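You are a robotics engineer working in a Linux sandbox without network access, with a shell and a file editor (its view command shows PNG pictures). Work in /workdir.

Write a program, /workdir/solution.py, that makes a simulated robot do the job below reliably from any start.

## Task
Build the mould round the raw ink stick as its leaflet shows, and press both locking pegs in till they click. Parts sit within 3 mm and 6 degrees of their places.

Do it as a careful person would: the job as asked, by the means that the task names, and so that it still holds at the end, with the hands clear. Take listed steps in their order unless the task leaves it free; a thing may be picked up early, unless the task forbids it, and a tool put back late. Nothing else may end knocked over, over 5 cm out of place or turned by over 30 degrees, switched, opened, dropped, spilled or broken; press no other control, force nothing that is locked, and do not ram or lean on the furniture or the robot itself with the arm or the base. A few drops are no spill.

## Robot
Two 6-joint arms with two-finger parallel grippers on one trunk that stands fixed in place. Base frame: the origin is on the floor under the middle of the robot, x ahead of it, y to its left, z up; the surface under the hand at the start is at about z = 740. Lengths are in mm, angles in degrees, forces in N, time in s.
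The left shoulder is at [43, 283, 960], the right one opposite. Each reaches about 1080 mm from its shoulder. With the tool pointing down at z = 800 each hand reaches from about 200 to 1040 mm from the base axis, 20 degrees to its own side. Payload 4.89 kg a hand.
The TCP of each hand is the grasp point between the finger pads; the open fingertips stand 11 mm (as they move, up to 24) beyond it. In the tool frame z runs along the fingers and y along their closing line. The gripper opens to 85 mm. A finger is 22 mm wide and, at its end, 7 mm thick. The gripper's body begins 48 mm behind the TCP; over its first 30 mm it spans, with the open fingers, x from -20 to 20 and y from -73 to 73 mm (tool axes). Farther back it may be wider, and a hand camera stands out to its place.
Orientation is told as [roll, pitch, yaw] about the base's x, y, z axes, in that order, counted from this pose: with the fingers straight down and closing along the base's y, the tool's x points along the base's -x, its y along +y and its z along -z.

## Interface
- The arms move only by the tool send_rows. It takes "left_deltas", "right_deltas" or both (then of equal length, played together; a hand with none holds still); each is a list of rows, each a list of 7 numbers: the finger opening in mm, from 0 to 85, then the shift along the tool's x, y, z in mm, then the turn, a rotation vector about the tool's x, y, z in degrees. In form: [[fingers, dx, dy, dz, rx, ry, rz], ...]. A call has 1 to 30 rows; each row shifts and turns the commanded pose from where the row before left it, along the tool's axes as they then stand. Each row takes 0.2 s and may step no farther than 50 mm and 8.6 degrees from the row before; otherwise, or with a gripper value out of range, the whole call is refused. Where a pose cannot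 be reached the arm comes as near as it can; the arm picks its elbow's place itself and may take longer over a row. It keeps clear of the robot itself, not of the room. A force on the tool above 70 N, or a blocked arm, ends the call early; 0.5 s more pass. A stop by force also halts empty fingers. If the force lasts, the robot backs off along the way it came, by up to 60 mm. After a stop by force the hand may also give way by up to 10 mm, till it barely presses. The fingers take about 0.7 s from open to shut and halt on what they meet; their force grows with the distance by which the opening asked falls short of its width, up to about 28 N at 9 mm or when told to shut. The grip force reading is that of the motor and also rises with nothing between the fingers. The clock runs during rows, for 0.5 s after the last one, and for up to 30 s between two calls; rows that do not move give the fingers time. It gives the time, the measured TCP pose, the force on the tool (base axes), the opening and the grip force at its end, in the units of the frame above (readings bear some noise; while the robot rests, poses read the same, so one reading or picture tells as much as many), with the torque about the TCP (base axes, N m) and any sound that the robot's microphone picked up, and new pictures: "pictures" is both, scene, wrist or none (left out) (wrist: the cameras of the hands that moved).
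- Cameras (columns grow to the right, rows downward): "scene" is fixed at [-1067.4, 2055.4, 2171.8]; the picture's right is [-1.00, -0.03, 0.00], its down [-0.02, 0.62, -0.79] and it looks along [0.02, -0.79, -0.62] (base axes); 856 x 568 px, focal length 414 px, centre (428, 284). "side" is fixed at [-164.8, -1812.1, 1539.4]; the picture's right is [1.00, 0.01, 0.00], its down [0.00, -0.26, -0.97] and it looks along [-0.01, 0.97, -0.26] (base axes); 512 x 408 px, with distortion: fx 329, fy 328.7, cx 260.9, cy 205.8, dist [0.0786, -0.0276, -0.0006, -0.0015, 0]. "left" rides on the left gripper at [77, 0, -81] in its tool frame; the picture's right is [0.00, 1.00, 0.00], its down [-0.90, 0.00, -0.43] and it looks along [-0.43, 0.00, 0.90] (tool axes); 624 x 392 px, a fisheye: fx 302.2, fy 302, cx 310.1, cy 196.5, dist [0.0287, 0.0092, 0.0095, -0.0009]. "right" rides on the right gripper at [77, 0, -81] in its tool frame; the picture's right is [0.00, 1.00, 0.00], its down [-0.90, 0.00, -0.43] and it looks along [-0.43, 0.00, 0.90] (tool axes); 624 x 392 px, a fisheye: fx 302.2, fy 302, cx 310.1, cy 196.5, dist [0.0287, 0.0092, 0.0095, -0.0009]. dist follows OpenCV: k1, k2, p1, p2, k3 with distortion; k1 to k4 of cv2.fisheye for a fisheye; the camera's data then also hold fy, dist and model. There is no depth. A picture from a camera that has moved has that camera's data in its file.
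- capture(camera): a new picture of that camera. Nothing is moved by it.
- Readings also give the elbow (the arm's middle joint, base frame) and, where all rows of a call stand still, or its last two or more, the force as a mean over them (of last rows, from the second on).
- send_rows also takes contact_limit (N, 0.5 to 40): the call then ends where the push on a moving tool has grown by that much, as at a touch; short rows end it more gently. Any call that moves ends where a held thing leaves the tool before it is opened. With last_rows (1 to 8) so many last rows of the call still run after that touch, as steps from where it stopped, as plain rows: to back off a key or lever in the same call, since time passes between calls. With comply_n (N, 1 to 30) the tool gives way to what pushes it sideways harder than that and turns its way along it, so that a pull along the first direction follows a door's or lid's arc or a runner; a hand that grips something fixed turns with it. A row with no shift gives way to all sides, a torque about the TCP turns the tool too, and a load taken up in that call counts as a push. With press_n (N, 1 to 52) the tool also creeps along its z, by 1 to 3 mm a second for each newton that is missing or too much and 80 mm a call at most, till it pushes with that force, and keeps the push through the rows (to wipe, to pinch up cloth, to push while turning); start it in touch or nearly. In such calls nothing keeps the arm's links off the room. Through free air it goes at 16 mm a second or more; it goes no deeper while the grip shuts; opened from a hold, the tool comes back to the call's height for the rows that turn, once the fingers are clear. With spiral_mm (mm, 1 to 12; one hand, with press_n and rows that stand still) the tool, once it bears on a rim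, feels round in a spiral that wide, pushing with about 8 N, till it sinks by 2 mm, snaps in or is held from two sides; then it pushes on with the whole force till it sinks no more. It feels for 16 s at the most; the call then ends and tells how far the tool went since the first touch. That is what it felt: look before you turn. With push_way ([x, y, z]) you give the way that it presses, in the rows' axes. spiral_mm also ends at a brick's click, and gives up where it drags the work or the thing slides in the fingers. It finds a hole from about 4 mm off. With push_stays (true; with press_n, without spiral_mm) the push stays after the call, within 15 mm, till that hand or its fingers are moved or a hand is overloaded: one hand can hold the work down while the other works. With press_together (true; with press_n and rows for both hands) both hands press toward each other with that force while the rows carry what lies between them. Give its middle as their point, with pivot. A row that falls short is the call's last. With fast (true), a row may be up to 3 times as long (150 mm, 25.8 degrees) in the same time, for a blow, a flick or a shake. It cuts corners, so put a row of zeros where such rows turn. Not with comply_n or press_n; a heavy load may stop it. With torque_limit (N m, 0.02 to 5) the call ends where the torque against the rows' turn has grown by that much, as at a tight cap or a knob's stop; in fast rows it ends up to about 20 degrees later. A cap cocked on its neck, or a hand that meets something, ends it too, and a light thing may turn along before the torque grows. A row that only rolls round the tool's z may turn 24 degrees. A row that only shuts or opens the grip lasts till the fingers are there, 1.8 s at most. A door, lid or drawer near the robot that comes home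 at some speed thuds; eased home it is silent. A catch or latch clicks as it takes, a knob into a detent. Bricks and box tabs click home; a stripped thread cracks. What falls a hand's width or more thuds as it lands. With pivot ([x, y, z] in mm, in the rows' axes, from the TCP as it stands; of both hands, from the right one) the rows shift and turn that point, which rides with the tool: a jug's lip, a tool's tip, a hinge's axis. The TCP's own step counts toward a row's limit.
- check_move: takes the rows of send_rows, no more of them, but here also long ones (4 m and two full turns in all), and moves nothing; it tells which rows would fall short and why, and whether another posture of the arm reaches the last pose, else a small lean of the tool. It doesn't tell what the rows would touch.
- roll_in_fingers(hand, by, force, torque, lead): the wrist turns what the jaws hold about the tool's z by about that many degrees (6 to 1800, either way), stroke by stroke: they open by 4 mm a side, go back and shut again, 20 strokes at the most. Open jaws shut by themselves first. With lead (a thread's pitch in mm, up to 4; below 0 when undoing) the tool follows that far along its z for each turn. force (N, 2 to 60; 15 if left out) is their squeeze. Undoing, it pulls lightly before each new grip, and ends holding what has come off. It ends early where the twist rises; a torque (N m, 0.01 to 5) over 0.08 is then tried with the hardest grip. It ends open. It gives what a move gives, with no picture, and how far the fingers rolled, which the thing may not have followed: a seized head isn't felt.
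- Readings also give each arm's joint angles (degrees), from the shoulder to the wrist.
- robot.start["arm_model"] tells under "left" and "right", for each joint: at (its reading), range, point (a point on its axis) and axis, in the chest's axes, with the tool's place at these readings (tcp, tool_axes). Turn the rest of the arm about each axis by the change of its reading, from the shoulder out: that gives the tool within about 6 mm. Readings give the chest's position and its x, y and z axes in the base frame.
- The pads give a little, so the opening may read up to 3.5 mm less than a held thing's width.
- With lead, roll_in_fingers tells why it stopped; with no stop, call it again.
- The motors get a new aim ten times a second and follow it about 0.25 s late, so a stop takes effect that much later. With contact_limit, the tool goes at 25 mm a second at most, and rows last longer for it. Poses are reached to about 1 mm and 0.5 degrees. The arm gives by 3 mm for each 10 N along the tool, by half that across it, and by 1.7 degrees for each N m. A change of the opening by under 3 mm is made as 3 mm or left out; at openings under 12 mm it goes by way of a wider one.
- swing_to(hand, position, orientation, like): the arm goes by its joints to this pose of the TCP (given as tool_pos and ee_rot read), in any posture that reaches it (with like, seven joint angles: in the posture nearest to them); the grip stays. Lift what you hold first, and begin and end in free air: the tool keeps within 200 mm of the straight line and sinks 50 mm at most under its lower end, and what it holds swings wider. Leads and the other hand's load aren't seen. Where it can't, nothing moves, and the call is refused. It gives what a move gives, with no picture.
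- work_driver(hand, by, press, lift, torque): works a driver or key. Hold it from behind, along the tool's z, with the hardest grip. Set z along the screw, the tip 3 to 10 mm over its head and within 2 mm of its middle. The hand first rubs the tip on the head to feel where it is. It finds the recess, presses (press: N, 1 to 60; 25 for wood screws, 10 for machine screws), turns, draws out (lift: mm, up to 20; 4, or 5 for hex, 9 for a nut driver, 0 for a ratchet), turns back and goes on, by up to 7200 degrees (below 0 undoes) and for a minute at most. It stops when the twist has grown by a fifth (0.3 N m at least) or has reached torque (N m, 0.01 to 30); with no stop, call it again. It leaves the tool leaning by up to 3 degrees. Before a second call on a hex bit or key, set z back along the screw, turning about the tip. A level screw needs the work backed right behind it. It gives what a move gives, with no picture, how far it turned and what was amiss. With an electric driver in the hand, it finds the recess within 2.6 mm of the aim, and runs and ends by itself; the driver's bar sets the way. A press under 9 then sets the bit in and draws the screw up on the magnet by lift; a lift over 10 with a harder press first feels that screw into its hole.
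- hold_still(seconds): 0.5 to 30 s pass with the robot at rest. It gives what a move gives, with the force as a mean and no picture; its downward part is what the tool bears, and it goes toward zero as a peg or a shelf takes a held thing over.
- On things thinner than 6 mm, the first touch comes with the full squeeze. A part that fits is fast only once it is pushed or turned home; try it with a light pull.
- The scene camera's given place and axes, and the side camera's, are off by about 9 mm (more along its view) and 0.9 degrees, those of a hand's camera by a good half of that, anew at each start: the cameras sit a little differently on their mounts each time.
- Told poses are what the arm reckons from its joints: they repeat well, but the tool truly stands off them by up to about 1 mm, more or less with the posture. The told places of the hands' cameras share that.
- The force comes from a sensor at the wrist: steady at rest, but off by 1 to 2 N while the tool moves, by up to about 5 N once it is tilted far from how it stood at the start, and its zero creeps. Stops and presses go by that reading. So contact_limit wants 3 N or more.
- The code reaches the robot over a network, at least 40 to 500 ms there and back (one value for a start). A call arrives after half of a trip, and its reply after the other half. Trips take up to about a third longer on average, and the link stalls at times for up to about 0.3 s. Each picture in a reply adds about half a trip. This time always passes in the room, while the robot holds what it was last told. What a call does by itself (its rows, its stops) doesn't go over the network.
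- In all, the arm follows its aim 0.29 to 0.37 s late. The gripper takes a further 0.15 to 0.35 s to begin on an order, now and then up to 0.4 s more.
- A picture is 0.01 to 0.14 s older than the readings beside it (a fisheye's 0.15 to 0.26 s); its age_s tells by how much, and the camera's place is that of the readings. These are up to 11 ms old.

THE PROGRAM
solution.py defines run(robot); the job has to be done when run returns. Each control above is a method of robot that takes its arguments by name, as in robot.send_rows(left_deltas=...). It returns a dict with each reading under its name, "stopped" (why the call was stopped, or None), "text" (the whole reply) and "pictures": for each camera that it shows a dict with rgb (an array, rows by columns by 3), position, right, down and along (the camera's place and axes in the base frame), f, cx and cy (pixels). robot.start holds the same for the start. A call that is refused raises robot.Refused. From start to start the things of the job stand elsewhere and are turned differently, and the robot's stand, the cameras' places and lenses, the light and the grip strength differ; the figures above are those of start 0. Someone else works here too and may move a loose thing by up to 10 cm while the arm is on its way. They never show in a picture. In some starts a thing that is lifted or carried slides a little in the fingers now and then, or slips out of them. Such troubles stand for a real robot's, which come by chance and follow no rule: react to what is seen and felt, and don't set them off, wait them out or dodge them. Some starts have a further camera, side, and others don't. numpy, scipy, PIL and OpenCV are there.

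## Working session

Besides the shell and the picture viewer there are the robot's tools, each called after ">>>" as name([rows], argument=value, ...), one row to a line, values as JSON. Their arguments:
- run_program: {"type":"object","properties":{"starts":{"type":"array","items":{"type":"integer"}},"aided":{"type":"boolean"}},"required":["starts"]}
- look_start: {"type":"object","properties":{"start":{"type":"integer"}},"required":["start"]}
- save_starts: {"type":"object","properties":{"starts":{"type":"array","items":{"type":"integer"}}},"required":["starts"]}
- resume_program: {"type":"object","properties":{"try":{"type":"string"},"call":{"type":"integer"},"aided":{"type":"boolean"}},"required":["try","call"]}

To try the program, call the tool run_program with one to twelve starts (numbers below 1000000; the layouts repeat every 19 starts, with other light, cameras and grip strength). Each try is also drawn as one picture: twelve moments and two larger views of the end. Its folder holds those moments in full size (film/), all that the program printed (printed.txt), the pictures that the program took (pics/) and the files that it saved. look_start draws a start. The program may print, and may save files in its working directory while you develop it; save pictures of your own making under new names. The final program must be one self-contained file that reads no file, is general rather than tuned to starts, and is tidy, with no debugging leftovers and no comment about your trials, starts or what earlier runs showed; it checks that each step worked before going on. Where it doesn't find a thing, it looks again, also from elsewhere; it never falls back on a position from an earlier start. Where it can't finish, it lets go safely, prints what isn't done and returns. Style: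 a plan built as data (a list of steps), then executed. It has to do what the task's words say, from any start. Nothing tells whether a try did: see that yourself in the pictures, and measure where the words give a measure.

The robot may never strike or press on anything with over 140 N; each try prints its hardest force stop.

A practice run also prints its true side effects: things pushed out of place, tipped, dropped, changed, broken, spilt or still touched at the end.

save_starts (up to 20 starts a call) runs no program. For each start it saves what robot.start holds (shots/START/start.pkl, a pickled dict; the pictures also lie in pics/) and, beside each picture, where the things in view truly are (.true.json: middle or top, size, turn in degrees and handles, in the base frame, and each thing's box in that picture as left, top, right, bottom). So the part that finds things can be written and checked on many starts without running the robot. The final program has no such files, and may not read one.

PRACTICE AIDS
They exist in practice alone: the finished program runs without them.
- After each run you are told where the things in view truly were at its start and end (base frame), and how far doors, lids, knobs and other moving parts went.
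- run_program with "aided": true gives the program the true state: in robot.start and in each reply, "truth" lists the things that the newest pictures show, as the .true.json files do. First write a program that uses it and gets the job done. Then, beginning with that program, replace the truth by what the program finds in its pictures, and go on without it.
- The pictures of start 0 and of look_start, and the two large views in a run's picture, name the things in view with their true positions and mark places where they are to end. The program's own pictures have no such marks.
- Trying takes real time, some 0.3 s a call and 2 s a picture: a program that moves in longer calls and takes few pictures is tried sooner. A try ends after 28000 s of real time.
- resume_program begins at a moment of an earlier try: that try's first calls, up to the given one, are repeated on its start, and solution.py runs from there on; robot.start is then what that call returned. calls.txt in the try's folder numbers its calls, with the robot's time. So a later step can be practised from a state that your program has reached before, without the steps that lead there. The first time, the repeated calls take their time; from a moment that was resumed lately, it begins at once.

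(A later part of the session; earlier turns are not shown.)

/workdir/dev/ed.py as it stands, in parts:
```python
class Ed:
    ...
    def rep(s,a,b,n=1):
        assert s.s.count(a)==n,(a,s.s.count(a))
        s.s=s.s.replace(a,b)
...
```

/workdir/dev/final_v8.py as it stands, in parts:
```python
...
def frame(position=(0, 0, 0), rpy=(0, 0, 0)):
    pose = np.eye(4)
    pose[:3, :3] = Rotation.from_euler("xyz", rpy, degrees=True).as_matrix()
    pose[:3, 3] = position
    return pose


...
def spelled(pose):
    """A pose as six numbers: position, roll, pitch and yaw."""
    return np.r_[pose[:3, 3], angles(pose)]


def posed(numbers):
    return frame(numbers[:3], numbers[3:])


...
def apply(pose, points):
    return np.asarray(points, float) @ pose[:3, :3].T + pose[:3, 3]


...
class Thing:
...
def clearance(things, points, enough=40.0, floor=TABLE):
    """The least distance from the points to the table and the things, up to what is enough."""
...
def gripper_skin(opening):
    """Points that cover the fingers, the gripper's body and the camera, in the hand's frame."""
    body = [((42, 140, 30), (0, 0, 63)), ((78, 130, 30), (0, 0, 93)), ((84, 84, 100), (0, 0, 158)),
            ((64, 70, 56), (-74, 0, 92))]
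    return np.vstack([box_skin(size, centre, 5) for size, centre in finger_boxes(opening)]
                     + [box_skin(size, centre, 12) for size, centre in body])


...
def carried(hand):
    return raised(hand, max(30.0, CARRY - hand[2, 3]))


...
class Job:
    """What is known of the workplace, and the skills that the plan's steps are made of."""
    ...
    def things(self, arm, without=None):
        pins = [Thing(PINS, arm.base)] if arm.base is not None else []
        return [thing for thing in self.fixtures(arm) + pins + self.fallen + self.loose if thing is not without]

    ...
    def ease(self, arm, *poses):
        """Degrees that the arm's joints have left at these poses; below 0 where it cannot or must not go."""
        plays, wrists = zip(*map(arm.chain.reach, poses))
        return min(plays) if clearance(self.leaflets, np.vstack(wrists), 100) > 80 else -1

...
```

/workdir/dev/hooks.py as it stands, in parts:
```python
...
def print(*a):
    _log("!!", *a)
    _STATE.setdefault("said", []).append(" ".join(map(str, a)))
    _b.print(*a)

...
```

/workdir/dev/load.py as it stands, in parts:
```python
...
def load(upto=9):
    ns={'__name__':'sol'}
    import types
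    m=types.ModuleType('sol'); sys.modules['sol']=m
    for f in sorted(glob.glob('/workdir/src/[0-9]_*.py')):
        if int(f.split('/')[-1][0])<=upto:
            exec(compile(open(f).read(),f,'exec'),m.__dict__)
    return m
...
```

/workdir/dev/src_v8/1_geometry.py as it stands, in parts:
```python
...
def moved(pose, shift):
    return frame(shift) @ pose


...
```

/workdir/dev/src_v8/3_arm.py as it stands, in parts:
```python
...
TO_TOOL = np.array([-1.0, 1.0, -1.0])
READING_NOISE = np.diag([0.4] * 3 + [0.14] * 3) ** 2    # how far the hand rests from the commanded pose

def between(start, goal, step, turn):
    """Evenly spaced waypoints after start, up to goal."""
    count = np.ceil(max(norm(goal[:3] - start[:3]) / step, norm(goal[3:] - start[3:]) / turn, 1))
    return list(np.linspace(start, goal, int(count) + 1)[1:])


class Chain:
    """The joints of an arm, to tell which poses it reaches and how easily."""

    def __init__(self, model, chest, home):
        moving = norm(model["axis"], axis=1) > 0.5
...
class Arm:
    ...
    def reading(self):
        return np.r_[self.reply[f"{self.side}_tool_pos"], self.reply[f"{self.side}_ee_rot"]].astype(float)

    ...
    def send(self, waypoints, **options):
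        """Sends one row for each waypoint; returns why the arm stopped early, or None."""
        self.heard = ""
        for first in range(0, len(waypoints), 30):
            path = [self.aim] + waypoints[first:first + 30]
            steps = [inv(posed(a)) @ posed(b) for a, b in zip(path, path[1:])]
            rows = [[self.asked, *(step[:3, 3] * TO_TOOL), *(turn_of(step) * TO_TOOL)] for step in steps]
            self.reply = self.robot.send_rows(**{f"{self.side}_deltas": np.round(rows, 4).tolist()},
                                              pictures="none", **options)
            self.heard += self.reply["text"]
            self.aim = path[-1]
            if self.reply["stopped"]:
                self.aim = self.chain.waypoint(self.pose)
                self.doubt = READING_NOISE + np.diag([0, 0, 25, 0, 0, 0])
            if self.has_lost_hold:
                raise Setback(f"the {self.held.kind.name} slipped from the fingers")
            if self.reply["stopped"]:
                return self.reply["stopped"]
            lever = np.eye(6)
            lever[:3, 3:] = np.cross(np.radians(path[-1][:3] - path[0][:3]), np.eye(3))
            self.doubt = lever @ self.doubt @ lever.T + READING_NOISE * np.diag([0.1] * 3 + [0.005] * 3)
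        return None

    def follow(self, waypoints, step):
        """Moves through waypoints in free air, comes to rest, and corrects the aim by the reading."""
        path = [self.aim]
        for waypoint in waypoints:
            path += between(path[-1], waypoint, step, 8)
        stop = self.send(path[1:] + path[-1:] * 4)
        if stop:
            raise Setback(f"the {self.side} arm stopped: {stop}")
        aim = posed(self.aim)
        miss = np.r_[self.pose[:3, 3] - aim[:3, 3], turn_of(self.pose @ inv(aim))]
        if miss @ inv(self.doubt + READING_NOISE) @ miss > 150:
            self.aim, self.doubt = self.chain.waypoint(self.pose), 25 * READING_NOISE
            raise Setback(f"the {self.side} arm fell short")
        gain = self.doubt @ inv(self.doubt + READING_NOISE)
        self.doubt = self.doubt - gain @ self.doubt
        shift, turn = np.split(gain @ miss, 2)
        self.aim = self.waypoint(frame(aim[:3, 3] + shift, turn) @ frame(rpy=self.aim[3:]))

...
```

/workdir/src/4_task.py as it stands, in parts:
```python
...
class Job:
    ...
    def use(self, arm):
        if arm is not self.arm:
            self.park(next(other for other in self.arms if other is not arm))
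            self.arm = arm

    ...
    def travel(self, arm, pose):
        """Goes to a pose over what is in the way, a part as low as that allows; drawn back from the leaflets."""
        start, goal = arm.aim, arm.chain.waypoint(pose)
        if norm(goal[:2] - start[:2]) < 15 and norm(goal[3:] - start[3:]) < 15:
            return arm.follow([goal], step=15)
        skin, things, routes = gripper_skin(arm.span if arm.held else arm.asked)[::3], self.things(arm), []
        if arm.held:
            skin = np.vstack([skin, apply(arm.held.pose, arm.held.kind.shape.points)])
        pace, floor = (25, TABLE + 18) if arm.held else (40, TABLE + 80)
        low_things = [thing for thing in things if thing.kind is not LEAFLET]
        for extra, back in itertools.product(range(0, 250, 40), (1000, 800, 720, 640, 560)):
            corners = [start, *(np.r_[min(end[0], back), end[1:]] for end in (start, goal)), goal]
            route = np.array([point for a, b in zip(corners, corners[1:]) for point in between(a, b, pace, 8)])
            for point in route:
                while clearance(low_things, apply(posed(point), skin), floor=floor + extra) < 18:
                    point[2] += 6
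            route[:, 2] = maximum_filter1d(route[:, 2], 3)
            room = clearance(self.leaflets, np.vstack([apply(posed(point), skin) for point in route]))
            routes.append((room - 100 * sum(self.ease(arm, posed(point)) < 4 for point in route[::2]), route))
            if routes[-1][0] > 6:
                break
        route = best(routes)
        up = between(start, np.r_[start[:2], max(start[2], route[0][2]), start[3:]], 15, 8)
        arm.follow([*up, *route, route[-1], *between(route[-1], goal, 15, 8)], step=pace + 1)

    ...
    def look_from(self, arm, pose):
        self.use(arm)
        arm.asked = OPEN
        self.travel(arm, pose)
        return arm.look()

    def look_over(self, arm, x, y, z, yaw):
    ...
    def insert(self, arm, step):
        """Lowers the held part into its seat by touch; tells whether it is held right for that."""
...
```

>>> resume_program(try="034_start70032", call=187, aided=true)

```text
start 70032: the program ran to its end; ended at 538 s after 0 calls; force stops 0; side effects: none; picture: runs/035_start70032/film.png
truly, at the start (base frame, mm): carved die middle [932.0, 219.0, 746.0], turned -167.0 degrees; end block middle [662.0, 83.0, 754.0], turned 43.0 degrees; side cheek middle [870.0, -121.0, 754.0], turned 94.0 degrees; end block middle [593.0, 102.0, 754.0], turned 146.0 degrees; side cheek middle [820.0, -343.0, 754.0], turned 176.0 degrees; raw ink stick middle [674.0, 167.0, 746.0], turned 92.0 degrees; red pressing block middle [799.0, 141.0, 749.0], turned -121.0 degrees; mould yoke middle [645.0, -32.0, 746.0], turned -134.0 degrees; blue locking peg middle [856.0, -27.0, 749.0], turned -11.0 degrees; blue locking peg middle [812.0, -203.0, 749.0], turned -152.0 degrees; brass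 brush cap middle [720.0, 435.0, 761.0], turned -90.0 degrees; cork stopper middle [797.0, 437.0, 751.0], turned -90.0 degrees; pocket brush middle [639.0, 485.0, 752.0], turned 0.0 degrees; peg holder middle [667.0, -248.0, 756.0], turned -90.0 degrees; brush rest middle [640.0, 500.0, 746.0], turned -90.0 degrees; white mixing dish middle [720.0, 512.0, 749.0], turned -90.0 degrees
truly, at the end (base frame, mm): carved die middle [797.0, -50.0, 766.0], turned -90.0 degrees; end block middle [797.0, -102.0, 774.0], turned 90.0 degrees; side cheek middle [629.0, -150.0, 805.0], turned 179.0 degrees; end block middle [797.0, 4.0, 774.0], turned 90.0 degrees; side cheek middle [818.0, -50.0, 774.0], turned 90.0 degrees; raw ink stick middle [674.0, 167.0, 746.0], turned 92.0 degrees; red pressing block middle [799.0, 141.0, 749.0], turned -121.0 degrees; mould yoke middle [645.0, -32.0, 746.0], turned -134.0 degrees; blue locking peg middle [856.0, -27.0, 749.0], turned -11.0 degrees; blue locking peg middle [812.0, -203.0, 749.0], turned -152.0 degrees; peg holder middle [667.0, -248.0, 756.0], turned -90.0 degrees; mould leaflet middle [998.0, -64.0, 873.0], turned -89.0 degrees; blue-bound cane middle [625.0, -755.0, 755.0], turned -179.0 degrees; white-bound cane middle [671.0, -755.0, 755.0], turned -179.0 degrees
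time: 538.1
left_tool_pos: [604.8, -150.0, 910.9]
left_ee_rot: [-0.7, 65.0, 179.2]
left_wrist_force: [1.1, 2.3, 1.2]
left_mean force: [1.07, 2.43, 1.23]
left_wrist_torque: [-0.08, 0.2, -0.27]
left_opening: 36.0
left_grasp_force: 0.2
left_joint angles: [48.5, 50.8, 0.0, 88.5, 194.2, 132.6, -154.9]
left_elbow: [272.8, 169.1, 1229.1]
right_tool_pos: [379.7, -519.2, 1000.4]
right_ee_rot: [-0.1, 0.0, -0.1]
right_wrist_force: [-0.2, 1.0, -0.2]
right_mean force: [0.03, 0.98, -0.39]
right_wrist_torque: [-0.13, -0.03, -0.01]
right_opening: 85.3
right_grasp_force: 0.1
right_joint angles: [-40.7, -23.7, 0.0, 129.5, 105.9, 90.1, -40.6]
right_elbow: [-64.8, -303.0, 1348.9]
left joints allow a turn about the tool's z of: [20.0, -330.0]
chest position: [0.0, -0.1, 960.1]
chest axes: [[1.0, 0.0, 0.0], [0.0, 1.0, 0.0], [0.0, 0.0, 1.0]]
{'stopped': None, 'time': 538.1, 'left_tool_pos': [604.8, -150.0, 910.9], 'left_ee_rot': [-0.7, 65.0, 179.2], 'left_wrist_force': [1.1, 2.3, 1.2], 'left_mean force': [1.07, 2.43, 1.23], 'left_wrist_torque': [-0.08, 0.2, -0.27], 'left_opening': 36.0, 'left_grasp_force': 0.2, 'left_joint angles': [48.5, 50.8, 0.0, 88.5, 194.2, 132.6, -154.9], 'left_elbow': [272.8, 169.1, 1229.1], 'right_tool_pos': [379.7, -519.2, 1000.4], 'right_ee_rot': [-0.1, 0.0, -0.1], 'right_wrist_force': [-0.2, 1.0, -0.2], 'right_mean force': [0.03, 0.98, -0.39], 'right_wrist_torque': [-0.13, -0.03, -0.01], 'right_opening': 85.3, 'right_grasp_force': 0.1, 'right_joint angles': [-40.7, -23.7, 0.0, 129.5, 105.9, 90.1, -40.6], 'right_elbow': [-64.8, -303.0, 1348.9], "left joints allow a turn about the tool's z of": [20.0, -330.0], 'chest position': [0.0, -0.1, 960.1], 'chest axes': [[1.0, 0.0, 0.0], [0.0, 1.0, 0.0], [0.0, 0.0, 1.0]]}
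```

>>> resume_program(try="034_start70032", call=188, aided=true)

```text
start 70032: the program ran to its end; ended at 553 s after 0 calls; force stops 0; side effects: none; picture: runs/036_start70032/film.png
truly, at the start (base frame, mm): carved die middle [932.0, 219.0, 746.0], turned -167.0 degrees; end block middle [662.0, 83.0, 754.0], turned 43.0 degrees; side cheek middle [870.0, -121.0, 754.0], turned 94.0 degrees; end block middle [593.0, 102.0, 754.0], turned 146.0 degrees; side cheek middle [820.0, -343.0, 754.0], turned 176.0 degrees; raw ink stick middle [674.0, 167.0, 746.0], turned 92.0 degrees; red pressing block middle [799.0, 141.0, 749.0], turned -121.0 degrees; mould yoke middle [645.0, -32.0, 746.0], turned -134.0 degrees; blue locking peg middle [856.0, -27.0, 749.0], turned -11.0 degrees; blue locking peg middle [812.0, -203.0, 749.0], turned -152.0 degrees; brass brush cap middle [720.0, 435.0, 761.0], turned -90.0 degrees; cork stopper middle [797.0, 437.0, 751.0], turned -90.0 degrees; pocket brush middle [639.0, 485.0, 752.0], turned 0.0 degrees; peg holder middle [667.0, -248.0, 756.0], turned -90.0 degrees; brush rest middle [640.0, 500.0, 746.0], turned -90.0 degrees; white mixing dish middle [720.0, 512.0, 749.0], turned -90.0 degrees
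truly, at the end (base frame, mm): carved die middle [797.0, -50.0, 766.0], turned -90.0 degrees; end block middle [797.0, -102.0, 774.0], turned 90.0 degrees; side cheek middle [629.0, -150.0, 805.0], turned 179.0 degrees; end block middle [797.0, 4.0, 774.0], turned 90.0 degrees; side cheek middle [818.0, -50.0, 774.0], turned 90.0 degrees; raw ink stick middle [674.0, 167.0, 746.0], turned 92.0 degrees; red pressing block middle [799.0, 141.0, 749.0], turned -121.0 degrees; mould yoke middle [645.0, -32.0, 746.0], turned -134.0 degrees; blue locking peg middle [856.0, -27.0, 749.0], turned -11.0 degrees; blue locking peg middle [812.0, -203.0, 749.0], turned -152.0 degrees; peg holder middle [667.0, -248.0, 756.0], turned -90.0 degrees; blue-bound cane middle [625.0, -755.0, 755.0], turned -179.0 degrees; mould leaflet middle [998.0, -64.0, 873.0], turned -89.0 degrees; white-bound cane middle [671.0, -755.0, 755.0], turned -179.0 degrees
time: 553.3
left_tool_pos: [560.5, -143.1, 895.4]
left_ee_rot: [-0.7, 65.1, -109.3]
left_wrist_force: [-0.7, 3.2, 0.8]
left_wrist_torque: [-0.25, -0.06, -0.19]
left_opening: 24.8
left_grasp_force: 0.1
left_joint angles: [52.1, 81.3, 0.0, 1.5, 32.7, 139.1, -32.7]
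left_elbow: [312.1, 83.7, 1024.2]
left hand out of reach, approached as far as the arm can: row 13 (row 13: joint 3 at its end (1 is at the shoulder); short by 0.0 mm and 8.0 degrees)
right_tool_pos: [379.4, -518.9, 1000.5]
right_ee_rot: [-0.1, 0.0, -0.1]
right_wrist_force: [0.0, 0.8, -0.4]
right_wrist_torque: [-0.11, -0.02, 0.0]
right_opening: 85.3
right_grasp_force: 0.1
right_joint angles: [-40.7, -23.7, 0.0, 129.5, 105.9, 90.1, -40.6]
right_elbow: [-64.8, -303.0, 1349.1]
left joints allow a turn about the tool's z of: [140.0, -200.0]
chest position: [0.0, -0.1, 960.1]
chest axes: [[1.0, 0.0, 0.0], [0.0, 1.0, 0.0], [0.0, 0.0, 1.0]]
{'stopped': None, 'time': 553.3, 'left_tool_pos': [560.5, -143.1, 895.4], 'left_ee_rot': [-0.7, 65.1, -109.3], 'left_wrist_force': [-0.7, 3.2, 0.8], 'left_wrist_torque': [-0.25, -0.06, -0.19], 'left_opening': 24.8, 'left_grasp_force': 0.1, 'left_joint angles': [52.1, 81.3, 0.0, 1.5, 32.7, 139.1, -32.7], 'left_elbow': [312.1, 83.7, 1024.2], 'left hand out of reach, approached as far as the arm can': 'row 13 (row 13: joint 3 at its end (1 is at the shoulder); short by 0.0 mm and 8.0 degrees)', 'right_tool_pos': [379.4, -518.9, 1000.5], 'right_ee_rot': [-0.1, 0.0, -0.1], 'right_wrist_force': [0.0, 0.8, -0.4], 'right_wrist_torque': [-0.11, -0.02, 0.0], 'right_opening': 85.3, 'right_grasp_force': 0.1, 'right_joint angles': [-40.7, -23.7, 0.0, 129.5, 105.9, 90.1, -40.6], 'right_elbow': [-64.8, -303.0, 1349.1], "left joints allow a turn about the tool's z of": [140.0, -200.0], 'chest position': [0.0, -0.1, 960.1], 'chest axes': [[1.0, 0.0, 0.0], [0.0, 1.0, 0.0], [0.0, 0.0, 1.0]]}
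```

>>> resume_program(try="034_start70032", call=191, aided=true)

```text
start 70032: the program ran to its end; ended at 565 s after 0 calls; force stops 0; side effects: none; picture: runs/037_start70032/film.png
truly, at the start (base frame, mm): carved die middle [932.0, 219.0, 746.0], turned -167.0 degrees; end block middle [662.0, 83.0, 754.0], turned 43.0 degrees; side cheek middle [870.0, -121.0, 754.0], turned 94.0 degrees; end block middle [593.0, 102.0, 754.0], turned 146.0 degrees; side cheek middle [820.0, -343.0, 754.0], turned 176.0 degrees; raw ink stick middle [674.0, 167.0, 746.0], turned 92.0 degrees; red pressing block middle [799.0, 141.0, 749.0], turned -121.0 degrees; mould yoke middle [645.0, -32.0, 746.0], turned -134.0 degrees; blue locking peg middle [856.0, -27.0, 749.0], turned -11.0 degrees; blue locking peg middle [812.0, -203.0, 749.0], turned -152.0 degrees; brass brush cap middle [720.0, 435.0, 761.0], turned -90.0 degrees; cork stopper middle [797.0, 437.0, 751.0], turned -90.0 degrees; pocket brush middle [639.0, 485.0, 752.0], turned 0.0 degrees; peg holder middle [667.0, -248.0, 756.0], turned -90.0 degrees; brush rest middle [640.0, 500.0, 746.0], turned -90.0 degrees; white mixing dish middle [720.0, 512.0, 749.0], turned -90.0 degrees
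truly, at the end (base frame, mm): carved die middle [797.0, -50.0, 766.0], turned -90.0 degrees; end block middle [797.0, -102.0, 774.0], turned 90.0 degrees; side cheek middle [629.0, -150.0, 805.0], turned 179.0 degrees; end block middle [797.0, 4.0, 774.0], turned 90.0 degrees; side cheek middle [818.0, -50.0, 774.0], turned 90.0 degrees; raw ink stick middle [674.0, 167.0, 746.0], turned 92.0 degrees; red pressing block middle [799.0, 141.0, 749.0], turned -121.0 degrees; mould yoke middle [645.0, -32.0, 746.0], turned -134.0 degrees; blue locking peg middle [856.0, -27.0, 749.0], turned -11.0 degrees; blue locking peg middle [812.0, -203.0, 749.0], turned -152.0 degrees; peg holder middle [667.0, -248.0, 756.0], turned -90.0 degrees; blue-bound cane middle [625.0, -755.0, 755.0], turned -179.0 degrees; mould leaflet middle [998.0, -64.0, 873.0], turned -89.0 degrees; white-bound cane middle [671.0, -755.0, 755.0], turned -179.0 degrees
time: 564.8
left_tool_pos: [559.4, -139.7, 903.4]
left_ee_rot: [-0.8, 64.4, -108.3]
left_wrist_force: [-0.8, 2.7, 0.4]
left_wrist_torque: [-0.19, -0.09, -0.2]
left_opening: 84.7
left_grasp_force: 0.1
left_joint angles: [51.8, 80.4, 0.0, 1.8, 32.5, 138.1, -32.7]
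left_elbow: [314.1, 85.7, 1031.2]
left hand out of reach, approached as far as the arm can: row 3 (row 3: joint 3 at its end (1 is at the shoulder); short by 2.0 mm and 7.0 degrees)
right_tool_pos: [379.4, -518.9, 1000.5]
right_ee_rot: [-0.1, 0.0, -0.1]
right_wrist_force: [-0.3, 1.1, -0.6]
right_wrist_torque: [-0.15, -0.05, 0.0]
right_opening: 85.3
right_grasp_force: 0.1
right_joint angles: [-40.7, -23.7, 0.0, 129.5, 105.9, 90.1, -40.6]
right_elbow: [-64.8, -303.0, 1349.1]
left joints allow a turn about the tool's z of: [140.0, -200.0]
chest position: [0.0, -0.1, 960.1]
chest axes: [[1.0, 0.0, 0.0], [0.0, 1.0, 0.0], [0.0, 0.0, 1.0]]
{'stopped': None, 'time': 564.8, 'left_tool_pos': [559.4, -139.7, 903.4], 'left_ee_rot': [-0.8, 64.4, -108.3], 'left_wrist_force': [-0.8, 2.7, 0.4], 'left_wrist_torque': [-0.19, -0.09, -0.2], 'left_opening': 84.7, 'left_grasp_force': 0.1, 'left_joint angles': [51.8, 80.4, 0.0, 1.8, 32.5, 138.1, -32.7], 'left_elbow': [314.1, 85.7, 1031.2], 'left hand out of reach, approached as far as the arm can': 'row 3 (row 3: joint 3 at its end (1 is at the shoulder); short by 2.0 mm and 7.0 degrees)', 'right_tool_pos': [379.4, -518.9, 1000.5], 'right_ee_rot': [-0.1, 0.0, -0.1], 'right_wrist_force': [-0.3, 1.1, -0.6], 'right_wrist_torque': [-0.15, -0.05, 0.0], 'right_opening': 85.3, 'right_grasp_force': 0.1, 'right_joint angles': [-40.7, -23.7, 0.0, 129.5, 105.9, 90.1, -40.6], 'right_elbow': [-64.8, -303.0, 1349.1], "left joints allow a turn about the tool's z of": [140.0, -200.0], 'chest position': [0.0, -0.1, 960.1], 'chest axes': [[1.0, 0.0, 0.0], [0.0, 1.0, 0.0], [0.0, 0.0, 1.0]]}
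```

```bash
cd /workdir && cat > solution.py <<'EOF'
import numpy as np
from scipy.spatial.transform import Rotation as R
def show(tag, r):
    print(tag, r["time"], r["left_tool_pos"], r["left_ee_rot"], r["left_joint angles"], r["stopped"], [(k, v) for k, v in r.items() if "reach" in k])
def run(robot):
    show("start", robot.start)
    r = robot.send_rows(left_deltas=[[25,0,0,0,0,0,0]]*4, pictures="none"); show("zeros", r)
    # yaw back by 8 degrees about the base's z, five rows
    m = R.from_euler("xyz", r["left_ee_rot"], degrees=True).as_matrix()
    ax = m.T @ np.array([0,0,-1.0]) * np.array([-1,1,-1]) * 8
    rows = [[25,0,0,0,*ax]]*5 + [[25,0,0,0,0,0,0]]*4
    r = robot.send_rows(left_deltas=rows, pictures="none"); show("back 40", r)
    rows = [[25,0,0,0,*(-ax)]]*12 + [[25,0,0,0,*(ax)]]*12 + [[25,0,0,0,0,0,0]]*4
    print(robot.check_move(left_deltas=rows)["text"])
    r = robot.send_rows(left_deltas=rows, pictures="none"); show("forth 96 and back", r)
    print(r["text"])
    rows = [[25,0,0,0,*ax]]*5 + [[25,0,0,0,0,0,0]]*4
    r = robot.send_rows(left_deltas=rows, pictures="none"); show("back 40", r)
EOF
```

```text
(no output)
```

>>> resume_program(try="034_start70032", call=188, aided=true)

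```text
start 70032: the program ran to its end; ended at 563 s after 5 calls; force stops 0; side effects: none; picture: runs/038_start70032/film.png
truly, at the start (base frame, mm): carved die middle [932.0, 219.0, 746.0], turned -167.0 degrees; end block middle [662.0, 83.0, 754.0], turned 43.0 degrees; side cheek middle [870.0, -121.0, 754.0], turned 94.0 degrees; end block middle [593.0, 102.0, 754.0], turned 146.0 degrees; side cheek middle [820.0, -343.0, 754.0], turned 176.0 degrees; raw ink stick middle [674.0, 167.0, 746.0], turned 92.0 degrees; red pressing block middle [799.0, 141.0, 749.0], turned -121.0 degrees; mould yoke middle [645.0, -32.0, 746.0], turned -134.0 degrees; blue locking peg middle [856.0, -27.0, 749.0], turned -11.0 degrees; blue locking peg middle [812.0, -203.0, 749.0], turned -152.0 degrees; brass brush cap middle [720.0, 435.0, 761.0], turned -90.0 degrees; cork stopper middle [797.0, 437.0, 751.0], turned -90.0 degrees; pocket brush middle [639.0, 485.0, 752.0], turned 0.0 degrees; peg holder middle [667.0, -248.0, 756.0], turned -90.0 degrees; brush rest middle [640.0, 500.0, 746.0], turned -90.0 degrees; white mixing dish middle [720.0, 512.0, 749.0], turned -90.0 degrees
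truly, at the end (base frame, mm): carved die middle [797.0, -50.0, 766.0], turned -90.0 degrees; end block middle [797.0, -102.0, 774.0], turned 90.0 degrees; side cheek middle [629.0, -150.0, 805.0], turned 179.0 degrees; end block middle [797.0, 4.0, 774.0], turned 90.0 degrees; side cheek middle [818.0, -50.0, 774.0], turned 90.0 degrees; raw ink stick middle [674.0, 167.0, 746.0], turned 92.0 degrees; red pressing block middle [799.0, 141.0, 749.0], turned -121.0 degrees; mould yoke middle [645.0, -32.0, 746.0], turned -134.0 degrees; blue locking peg middle [856.0, -27.0, 749.0], turned -11.0 degrees; blue locking peg middle [812.0, -203.0, 749.0], turned -152.0 degrees; peg holder middle [667.0, -248.0, 756.0], turned -90.0 degrees; blue-bound cane middle [625.0, -755.0, 755.0], turned -179.0 degrees; mould leaflet middle [998.0, -64.0, 873.0], turned -89.0 degrees; white-bound cane middle [671.0, -755.0, 755.0], turned -179.0 degrees
start 553.3 [560.5, -143.1, 895.4] [-0.7, 65.1, -109.3] [52.1, 81.3, 0.0, 1.5, 32.7, 139.1, -32.7] None [('left hand out of reach, approached as far as the arm can', 'row 13 (row 13: joint 3 at its end (1 is at the shoulder); short by 0.0 mm and 8.0 degrees)')]
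zeros 554.9 [560.3, -143.0, 895.3] [-0.6, 65.2, -109.2] [52.1, 81.4, 0.0, 1.3, 32.6, 139.1, -32.6] None []
back 40 557.5 [560.3, -143.1, 895.1] [-0.3, 65.2, -149.0] [54.9, 50.9, 0.0, 78.0, 136.9, 155.0, -99.1] None []
left hand would fall short: row 6, 7, 8, 9, 10, 11, 12 (row 6: joint 3 at its end (1 is at the shoulder); short by 1.0 mm and 8.0 degrees; another posture of the arm reaches the last pose)
forth 96 and back 559.8 [560.6, -142.7, 895.2] [-0.6, 64.9, -108.9] [52.0, 80.8, 0.0, 2.4, 33.4, 138.8, -32.8] None [('left hand out of reach, approached as far as the arm can', 'row 6 (row 6: joint 3 at its end (1 is at the shoulder); short by 1.0 mm and 8.0 degrees)')]
time: 559.8
left_tool_pos: [560.6, -142.7, 895.2]
left_ee_rot: [-0.6, 64.9, -108.9]
left_wrist_force: [-0.8, 2.7, 0.1]
left_wrist_torque: [-0.12, -0.11, -0.17]
left_opening: 24.8
left_grasp_force: 0.1
left_joint angles: [52.0, 80.8, 0.0, 2.4, 33.4, 138.8, -32.8]
left_elbow: [312.9, 85.1, 1027.8]
left hand out of reach, approached as far as the arm can: row 6 (row 6: joint 3 at its end (1 is at the shoulder); short by 1.0 mm and 8.0 degrees)
right_tool_pos: [379.5, -518.8, 1000.5]
right_ee_rot: [-0.1, 0.0, -0.1]
right_wrist_force: [-0.1, 0.3, 0.2]
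right_wrist_torque: [-0.04, -0.02, -0.01]
right_opening: 85.3
right_grasp_force: 0.1
right_joint angles: [-40.7, -23.7, 0.0, 129.5, 105.9, 90.1, -40.6]
right_elbow: [-64.8, -303.0, 1349.1]
left joints allow a turn about the tool's z of: [140.0, -200.0]
chest position: [0.0, 0.0, 960.1]
chest axes: [[1.0, 0.0, 0.0], [0.0, 1.0, -0.0001], [0.0, 0.0001, 1.0]]
back 40 562.5 [560.2, -142.7, 895.2] [-0.1, 65.1, -148.4] [54.9, 50.8, 0.0, 77.8, 136.0, 154.9, -98.1] None []
```

```bash
cd /workdir && cp /tmp/keep_solution.py solution.py && cat dev/mkjob.py dev/ed.py build.sh && cat dev/hooks.py 2>/dev/null | head -120; ls dev
```

```text
import sys,time; sys.path.insert(0,'/workdir/dev')
from vw import *
class R:
    Refused=RuntimeError
def mkjob(run,n,bare=True):
    st=int(run.split('start')[1]); import os
    r=R(); r.start=pickle.load(open(f'/workdir/shots/{st if os.path.exists(f"/workdir/shots/{st}") else st%19}/start.pkl','rb'))
    job=S.Job(r); v=get(run,n); m=v.meta
    for a in job.arms: a.base=m['base']
    arm=job.arm=job.arms[m['side']=='right']; arm.mount=m['mount']
    arm.reply=dict(r.start); p=S.spelled(m['hand']); arm.reply.update({f'{arm.side}_tool_pos':p[:3],f'{arm.side}_ee_rot':p[3:],f'{arm.side}_opening':m['opening']}); arm.aim=p
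    job.leaflets=[S.Thing(S.LEAFLET,p) for p in m['leaflets']]
    for nme,p in m['loose']: job.note(S.Thing(KINDS[nme],p))
    fits=[s for s in S.PLAN if s.action=='fit']
    for nme,p in m['seated']:
        job.seated[min((s for s in fits if s.kind.name==nme),key=lambda s:np.linalg.norm(p[:3,3]-s.seat))]=S.Thing(KINDS[nme],p)
    if m['held']: arm.held=S.Thing(KINDS[m['held'][0]],m['held'][1]); arm.span=m['opening']
    first=next(mm for mm in (pickle.load(open(f'{rundir(run)}/v{k:03d}.pkl','rb')) for k in range(10,40)) if mm['loose'])
    pts=np.vstack([S.apply(p,KINDS[nme].shape.corners) for nme,p in first['loose']]+[S.apply(first['base'],S.BASE.shape.corners)])
    job.outside=cv2.distanceTransform(1-S.footprint(pts),cv2.DIST_L2,3)*S.GRID
    if bare:
        lines=open(f'{rundir(run)}/log.txt').read().split('\n'); last=None; ks=[0,1,2,3]
        for l in lines:
            if l.startswith('  view'): last=int(l.split()[0][4:])
            if l.startswith('> hunt'): pass
            if l.startswith('  stock') and 18<last<n: ks.append(last)
        for k in ks:
            w=get(run,k); cells=S.table_grid(S.TABLE); px=w.project(cells)
            steep=w.shows(px)&(np.linalg.norm(cells-w.eye,axis=2)<1.5*(w.eye[2]-S.TABLE))
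            job.bare[steep]=w.likeness('table',px)[steep]>0.5
    return job,arm,v
class Ed:
    def __init__(s,p): s.p='/workdir/'+p; s.s=open(s.p).read()
    def __enter__(s): return s.rep
    def rep(s,a,b,n=1):
        assert s.s.count(a)==n,(a,s.s.count(a))
        s.s=s.s.replace(a,b)
    def __exit__(s,t,v,tb):
        if t is None: open(s.p,'w').write(s.s)
#!/bin/bash
# build.sh [final | drop_rate [max_drops]]
cd /workdir
cat src/[0-9]_*.py > solution.py
if [ "$1" != final ]; then sed -e "s/@SAB@/${1:-0}/" -e "s/@MAXD@/${2:-8}/" dev/hooks.py >> solution.py; fi
python3 -c "import solution" && rm -rf __pycache__ && wc -l solution.py


# ---------------------------------------------------------------- development hooks
import pickle, time as _time, builtins as _b, sys as _sys, random as _random
_N = [0]
_STATE = {}
_SABOTAGE = @SAB@
_MAXDROPS = @MAXD@

def _log(*a):
    with open("log.txt", "a") as f:
        _b.print(*a, file=f)

def print(*a):
    _log("!!", *a)
    _STATE.setdefault("said", []).append(" ".join(map(str, a)))
    _b.print(*a)

def _fmt(x):
    if isinstance(x, np.ndarray) and x.shape == (4, 4):
        return str(spelled(x).round(1).tolist())
    if isinstance(x, Thing):
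        return f"{x.kind.name}:{x.score:.2f}@{_fmt(x.pose)}"
    if isinstance(x, (Step, Kind)):
        return x.name
    if isinstance(x, Grasp):
        return f"grasp(w{x.width} m{x.moves} c{x.cost:.0f} {_fmt(x.pose)})"
    if isinstance(x, Arm):
        return x.side
    if isinstance(x, (list, tuple)):
        return "[" + ", ".join(_fmt(v) for v in x) + "]"
    if isinstance(x, View):
        return f"view{x.number}"
    if isinstance(x, np.ndarray):
        return str(x.round(1).tolist())
    if isinstance(x, float):
        return f"{x:.2f}"
    return str(x)

def _wrap(cls, name, after=None, before=False):
    inner = getattr(cls, name)
    def outer(self, *a, **k):
        if before:
            _log(f"> {name} {_fmt(a)}")
        r = inner(self, *a, **k)
        if after:
            after(self, r, *a, **k)
        return r
    setattr(cls, name, outer)

def _truth(reply):
    t = reply.get("truth")
    return [] if not t else t["things"] if isinstance(t, dict) else t

def _look2(self):
    reply = self.robot.capture(camera=self.side)
    picture = reply["pictures"][self.side]
    view = View(picture, self.pose, self.opening, self.mount)
    view.number = _N[0]; _N[0] += 1
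    view.truth = _truth(reply)
    meta = dict(picture={k: v for k, v in picture.items() if k != "rgb"}, hand=self.pose, opening=self.opening, mount=self.mount, absolute=True, side=self.side, base=self.base,
                held=None if not self.held else (self.held.kind.name, self.held.pose), truth=view.truth)
    job = _STATE.get("job")
    meta["loose"] = [(t.kind.name, t.pose) for t in job.loose + job.fallen]
    meta["seated"] = [(t.kind.name, t.pose) for t in job.seated.values()]
    meta["leaflets"] = [t.pose for t in job.leaflets]
    meta["png"] = cv2.imencode(".png", picture["rgb"][:, :, ::-1])[1]
    pickle.dump(meta, open(f"v{view.number:03d}.pkl", "wb"))
    _log(f"  view{view.number} t={self.reply['time']} {self.side} {_fmt(self.pose)} open {self.opening}")
    if self.held and view.truth:
        near = min(view.truth, key=lambda t: norm(np.array(t["centre"]) - (self.pose @ self.held.pose)[:3, 3]))
        _log("  TRUE in hand", near["name"], apply(inv(self.pose), near["centre"]).round(1), near["yaw"], near["tilt"])
    return view
Arm.look = _look2

def _sent(self, r, waypoints, **k):
    sound = [line for line in self.heard.split("\n") if line.startswith("heard")]
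    if r or k or sound:
        _log(f"  send t={self.reply['time']} {k} -> {str(r)[:70]} {sound} at {_fmt(self.pose)} aimz {self.aim[2]:.1f} F {self.reply[self.side + '_wrist_force']} open {self.opening}")
_wrap(Arm, "send", _sent)
_wrap(Arm, "grip", lambda s, r, o: _log(f"  grip {o:.1f} -> {s.opening} force {s.reply[s.side + '_grasp_force']}"))
_wrap(Arm, "approach", lambda s, r, p: _log(f"  approach miss {_fmt(inv(p) @ s.pose)}"))
def _init(s, r, robot):
    _STATE.update(job=s, dice=_random.Random(int(robot.start["left_tool_pos"][0] * 10)), drops=0)
_wrap(Job, "__init__", _init)
_wrap(Job, "take_stock", lambda s, r, *a: _log("  stock", [f"{t.kind.name}:{t.score:.2f}@{spelled(t.pose)[[0, 1, 5]].round().tolist()}" for t in s.loose]))
_wrap(Job, "survey", lambda s, r, *a: _log("  leaflets", _fmt(s.leaflets)))
_follow = Arm.follow
def _follow2(self, waypoints, step):
    start, doubt = self.aim, np.sqrt(np.diag(self.doubt))
    try:
        return _follow(self, waypoints, step)
    except Setback as e:
        _log("  FOLLOW", e, "from", _fmt(start), "to", _fmt(waypoints[-1]), "at", _fmt(self.pose), "doubt", doubt.round(2).tolist(), "joints", self.reply[self.side + "_joint angles"], "F", self.reply[self.side + "_wrist_force"], self.reply["stopped"])
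        raise
Arm.follow = _follow2
_wrap(Job, "calibrate_camera", lambda s, r, arm, *a: _log("  calibrated", arm.side, _fmt(arm.mount), _fmt(arm.base)))
_wrap(Job, "measure_held", lambda s, r, arm, *a: _log("  held", _fmt(arm.held)))
_wrap(Job, "take", lambda s, r, arm, t, g: _log("  taken", _fmt(arm.held)), before=True)
_wrap(Job, "measure_base", lambda s, r, arm, *a: _log("  base", _fmt(inv(arm.base) @ r)))
for _name in ("fit", "press", "set_down", "recover", "line_up", "hunt", "note", "review", "inspect", "drag", "clear_round"):
    if hasattr(Job, _name):
        _wrap(Job, _name, before=True)
_best = best
def best(choices):
    if _sys._getframe(1).f_code.co_name == "measure_held":
        hand = _STATE["job"].arm.pose
        _log("  hyp", [f"{m:.2f} {_fmt(inv(hand) @ p)}" for m, p in choices])
    return _best(choices)
_measure = measure
def measure(view, kind, guess, *a, **k):
    r = _measure(view, kind, guess, *a, **k)
    if _sys._getframe(1).f_code.co_name not in ("<listcomp>", "detect", "sight_base"):
        _log(f"  measure {_sys._getframe(1).f_code.co_name} {_fmt(r)} from {_fmt(guess)}")
    return r
_freely = measure_freely
def measure_freely(views, kind, guess, *a, **k):
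    r = _freely(views, kind, guess, *a, **k)
    if _sys._getframe(1).f_code.co_name == "review":
        _log(f"  reviewed {_fmt(r)} from {_fmt(guess)}")
ba0.py
cam0.py
cols.pkl
colstat.py
ed.py
edge0.py
ends.py
exp_drag.py
exp_drag2.py
exp_drop.py
exp_finger.py
exp_leaf.py
explore_old.py
faces.py
final_v6.py
final_v7.py
final_v8.py
fit2.py
fitbase.npy
fitbase.py
hooks.py
layouts.pkl
leafs.py
lg.sh
lib0.py
lib1.py
load.py
mkjob.py
patch.py
seatstats.py
sheet.py
src_v1
src_v2
src_v3
src_v4
src_v5
src_v6
src_v7
src_v8
t_aim.py
t_chain.py
t_detect.py
t_held.py
t_layout.py
t_layouts.py
t_leaf.py
t_loc.py
t_review.py
t_review2.py
t_sight.py
t_size.py
unused.py
vw.py
```

```bash
cd /workdir && python3 - <<'EOF'
import sys; sys.path.insert(0,'dev')
from ed import Ed
with Ed('src/3_arm.py') as rep:
    rep('''READING_NOISE = np.diag''', '''OUT_OF_REACH = "out of reach"
READING_NOISE = np.diag''')
    rep('''            self.aim = path[-1]
            if self.reply["stopped"]:
                self.aim = self.chain.waypoint(self.pose)''', '''            self.aim = path[-1]
            stop = OUT_OF_REACH if OUT_OF_REACH in self.reply["text"] else self.reply["stopped"]
            if stop:
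                self.aim = self.chain.waypoint(self.pose)''')
    rep('''            if self.reply["stopped"]:
                return self.reply["stopped"]
''', '''            if stop:
                return stop
''')
    rep('''        """Moves through waypoints in free air, comes to rest, and corrects the aim by the reading."""
        path = [self.aim]
        for waypoint in waypoints:
            path += between(path[-1], waypoint, step, 8)
        stop = self.send(path[1:] + path[-1:] * 4)
        if stop:
''', '''        """Moves through waypoints in free air, comes to rest, and corrects the aim by the reading.

        An arm that gets to the end of its reach comes back the way that it went.
        """
        path = filled([self.aim, *waypoints], step)
        stop = self.send(path + path[-1:] * 4)
        if stop == OUT_OF_REACH:
            passed = path[:np.argmin(norm(path - self.aim, axis=1))]
            self.send(filled([self.aim, *passed[::-1]], step))
        if stop:
''')
    rep('''        path = [self.aim]
        for shift in shifts:
            path += between(path[-1], self.aim + np.r_[shift, 0, 0, 0], step, 8)
        return self.send(path[1:], contact_limit=limit) is not None
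''', '''        path = filled([self.aim, *(self.aim + np.r_[shift, 0, 0, 0] for shift in shifts)], step)
        return self.send(path, contact_limit=limit) is not None
''')
    rep('''    return list(np.linspace(start, goal, int(count) + 1)[1:])
''', '''    return list(np.linspace(start, goal, int(count) + 1)[1:])


def filled(corners, step):
    """Waypoints a row apart on the way from the first corner through all the others."""
    return [point for start, goal in zip(corners, corners[1:]) for point in between(start, goal, step, 8)]
''')
with Ed('src/4_task.py') as rep:
    rep('''        """Goes to a pose over what is in the way, a part as low as that allows; drawn back from the leaflets."""
''', '''        """Goes to a pose over what is in the way, a part as low as that allows.

        Where the leaflets or the arm's reach call for it, the hand is drawn back or held upright on the way.
        """
''')
    rep('''        for extra, back in itertools.product(range(0, 250, 40), (1000, 800, 720, 640, 560)):
            corners = [start, *(np.r_[min(end[0], back), end[1:]] for end in (start, goal)), goal]
            route = np.array([point for a, b in zip(corners, corners[1:]) for point in between(a, b, pace, 8)])
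''', '''        for extra, back, lean in itertools.product(range(0, 250, 40), (1000, 800, 720, 640, 560), (1, 0)):
            corners = [np.r_[min(end[0], back), end[1:3], lean * end[3:5], end[5]] for end in (start, goal)]
            route = np.array(filled([start, *corners, goal], pace))
''')
    rep('''        self.use(arm)
        self.travel(arm, moved(hand, 30 * way))
        self.target = thing
        self.failed_grasps.append(hand)
''', '''        self.use(arm)
        self.target = thing
        self.failed_grasps.append(hand)
        self.travel(arm, moved(hand, 30 * way))
''')
EOF
./build.sh final; python3 dev/unused.py; awk 'length>120' solution.py; cat dev/vw.py | head -40; cat dev/t_chain.py; sed -n 120,200p dev/hooks.py
```

```text
1673 solution.py
unused def run
import sys,pickle,glob; sys.path.insert(0,'/workdir/dev')
from load import *
import numpy as np, cv2
S=load(4)
KINDS={k.name:k for k in S.LOOSE_KINDS+(S.BASE,)}
def rundir(r): return glob.glob(f"/workdir/runs/{r}")[0] if "_" in str(r) else glob.glob(f"/workdir/runs/{int(r):03d}_*")[0]
def get(r,n,mount=None):
    m=pickle.load(open(f'{rundir(r)}/v{int(n):03d}.pkl','rb'))
    pic=dict(m['picture']); pic['rgb']=cv2.imdecode(m['png'],1)[:,:,::-1].copy()
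    if not m.get('absolute'):
        told=np.eye(4); told[:3,:3]=S.Rotation.from_matrix(np.column_stack([pic['right'],pic['down'],pic['along']])).as_matrix(); told[:3,3]=pic['position']
        m['mount']=np.linalg.inv(m['hand'])@told@m['mount']
    v=S.View(pic,m['hand'],m['opening'],m['mount'] if mount is None else mount); v.rgb=pic['rgb']; v.meta=m
    return v
def draw(v,things,k=3,crop=None,mask=True,gamma=0.75):
    rgb=(255*(v.rgb/255.)**gamma).astype(np.uint8)
    img=cv2.resize(rgb[:,:,::-1],None,fx=k,fy=k,interpolation=cv2.INTER_CUBIC)
    if mask:
        cs,_=cv2.findContours(cv2.resize(v.clear,None,fx=k,fy=k,interpolation=cv2.INTER_NEAREST),cv2.RETR_LIST,cv2.CHAIN_APPROX_NONE)
        cv2.drawContours(img,cs,-1,(255,128,0),1)
    for t,col in things:
        _,px,_,_=v.edges(t.kind.shape,t.pose,[o for o,_ in things if o is not t and o.kind is not t.kind])
        for p in px: cv2.circle(img,(int((p[0]+.5)*k),int((p[1]+.5)*k)),1,col,-1)
    if crop: img=img[crop[1]*k:crop[3]*k,crop[0]*k:crop[2]*k]
    return img
def scene(v):
    m=v.meta; out=[]
    if m['base'] is not None:
        out.append((S.Thing(S.BASE,m['base']),(0,255,255)))
        out+=[(S.Thing(KINDS[n],m['base']@p),(255,255,0)) for n,p in m['seated']]
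    if m['held']: out.append((S.Thing(KINDS[m['held'][0]],m['hand']@m['held'][1]),(0,255,0)))
    out+=[(S.Thing(KINDS[n],p),(255,0,255)) for n,p in m['loose']]
    return out
if __name__=='__main__':
    r=sys.argv[1]; mode=sys.argv[2]; ims=[]
    for n in sys.argv[3:]:
        v=get(r,n)
        if mode=='full': im=draw(v,scene(v),k=1 if len(sys.argv)>7 else 2 if len(sys.argv)==4 else 1)
        elif mode=='raw': im=draw(v,[],k=1 if len(sys.argv)>4 else 2,mask=False)
        elif mode=='rawc': im=draw(v,[],k=3,crop=(210,110,410,340),mask=False)
import sys,pickle,json,glob,time; sys.path.insert(0,'/workdir/dev')
from load import *
import numpy as np
S=load(3)
class R: pass
r=R(); r.start=pickle.load(open('shots/0/start.pkl','rb'))
print(r.start['chest position'],r.start['chest axes'])
for side,pat in (('left','runs/005_start0/cal0*.pkl'),('right','runs/005_start0/calr0*.pkl')):
    a=S.Arm(r,side)
    at=np.array(r.start['arm_model'][side]['at'])
    for f in sorted(glob.glob(pat)):
        pic,tr,last=pickle.load(open(f,'rb'))
        q=np.array(last[side+'_joint angles'])
        pose=a.chain.forward(np.radians((q-at)[[0,1,3,4,5,6]]))[0]
        hp=S.frame(last[side+'_tool_pos'],last[side+'_ee_rot'])
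        t=time.time(); e=a.chain.ease(hp)
        print(q,S.spelled(np.linalg.inv(hp)@pose).round(1),round(e,1),round(time.time()-t,4))
    for x in range(700,1000,20): print(x,round(a.chain.ease(S.frame((x,-100*a.sign,890),(0,0,90))),1),end='; ')
    print()
    for y in range(-180,181,10): print(y,round(a.chain.ease(S.frame((700,0,890),(0,0,y))),1),end='; ')
        _log(f"  reviewed {_fmt(r)} from {_fmt(guess)}")
    return r
_locate = locate
def locate(views, kind, centre, others, *a):
    t0 = _time.time()
    r = _locate(views, kind, centre, others, *a)
    pickle.dump(dict(views=[v.number for v in views], kind=kind.name, centre=centre, others=[(t.kind.name, t.pose) for t in others], found=(r.score, r.pose)),
                open(f"loc{views[0].number:03d}_{kind.name[:3]}{len(others)}.pkl", "wb"))
    true = {(t["name"], tuple(t["centre"]), t["yaw"], t["tilt"]) for v in views for t in v.truth if kind.name.split()[-1] in t["name"] and kind.name.split()[0] in t["name"]}
    _log(f"  located {_fmt(r)} in {_fmt(views)} ({_time.time() - t0:.0f}s) TRUE {[t[1:] for t in true]}")
    return r

if _SABOTAGE:
    _travel = Job.travel
    def _travel2(self, arm, pose):
        dice = _STATE["dice"]
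        if arm.held and _STATE["drops"] < _MAXDROPS and dice.random() < _SABOTAGE:
            _STATE["drops"] += 1
            share = dice.choice([0, 1, dice.random(), dice.random(), dice.uniform(0.7, 1)])
            point = arm.aim + share * (arm.chain.waypoint(pose) - arm.aim)
            point[2] = max(point[2], CARRY)
            _travel(self, arm, posed(point))
            tip = posed(arm.aim) @ frame(rpy=(dice.gauss(0, 8), dice.gauss(0, 5), 0))
            arm.move(tip)
            held, arm.held = arm.held, None
            arm.grip(min(OPEN, arm.span + 6)); arm.grip(SHUT)
            arm.held = held
            _log("  SABOTAGE at", _fmt(arm.pose), round(share, 2))
            raise Setback(f"test drop of the {held.kind.name}")
        return _travel(self, arm, pose)
    Job.travel = _travel2
```

```bash
cd /workdir && cat dev/load.py && cat > dev/t_travel.py <<'EOF'
import sys,pickle,time,importlib.util,numpy as np
def mod(path,name):
    spec=importlib.util.spec_from_file_location(name,path); m=importlib.util.module_from_spec(spec); sys.modules[name]=m; spec.loader.exec_module(m); return m
S=mod(sys.argv[1],'S'); seed=int(sys.argv[2]); N=int(sys.argv[3])
class R: Refused=RuntimeError
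r=R(); r.start=pickle.load(open('/workdir/shots/0/start.pkl','rb'))
job=S.Job(r); rng=np.random.default_rng(seed)
out=[]
for i in range(N):
    arm=job.arms[rng.integers(2)]
    bx,by=rng.choice([697,747,797]),rng.choice([-50,0,50])
    arm.base=S.frame((bx,by,760),(0,0,90))
    job.leaflets=[S.Thing(S.LEAFLET,S.frame((bx+100,by,740),(0,0,90)))]
    skin=S.gripper_skin(40)
    def pose(near=None):
        while True:
            xy=(rng.uniform(520,900),rng.uniform(-350,350)) if near is None or rng.random()<.5 else near[:2,3]+rng.normal(0,20,2)
            lean=rng.choice([0,25,45,65,65]); 
            rpy=(0,lean*rng.choice([-1,1]),rng.uniform(-180,180)) 
            p=S.frame((*xy,rng.uniform(790,900)),rpy)
            if job.ease(arm,p,S.carried(p))>S.EASY and S.clearance(job.things(arm),S.apply(p,skin))>8: return p
    a=pose(); b=pose(a)
    arm.aim=arm.chain.waypoint(a); arm.asked=40
    got=[]; arm.follow=lambda w,step: got.extend(w)
    t=time.time(); job.travel(arm,b); t=time.time()-t
    path=[arm.aim]
    for w in got: path+=S.between(path[-1],w,41,8)
    reach=min(arm.chain.reach(S.posed(p))[0] for p in path)
    room=min(S.clearance(job.leaflets,S.apply(S.posed(p),skin)) for p in path)
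    out.append((reach,room,t))
    if reach<2 or room<3: print(arm.side,bx,by,S.spelled(a).round(),S.spelled(b).round(),round(reach,1),round(room,1),round(t,1))
out=np.array(out); print('bad reach',(out[:,0]<2).sum(),'bad room',(out[:,1]<3).sum(),'of',N,'time',out[:,2].mean().round(2),out[:,2].max().round(1))
EOF
nproc; (OMP_NUM_THREADS=1 timeout 550 python3 dev/t_travel.py dev/final_v8.py 1 120 > /tmp/old.txt &  OMP_NUM_THREADS=1 timeout 550 python3 dev/t_travel.py solution.py 1 120 > /tmp/new.txt; wait); tail -25 /tmp/old.txt; echo; cat /tmp/new.txt
```

```text
import glob, sys
def load(upto=9):
    ns={'__name__':'sol'}
    import types
    m=types.ModuleType('sol'); sys.modules['sol']=m
    for f in sorted(glob.glob('/workdir/src/[0-9]_*.py')):
        if int(f.split('/')[-1][0])<=upto:
            exec(compile(open(f).read(),f,'exec'),m.__dict__)
    return m
NAMES={'carved die':'DIE','end block':'END','side cheek':'CHEEK','raw ink stick':'INK','red pressing block':'RED','mould yoke':'YOKE','blue locking peg':'PEG','peg holder':'HOLDER'}
2
bad reach 0 bad room 0 of 120 time 0.04 0.5

bad reach 0 bad room 0 of 120 time 0.04 0.8
```

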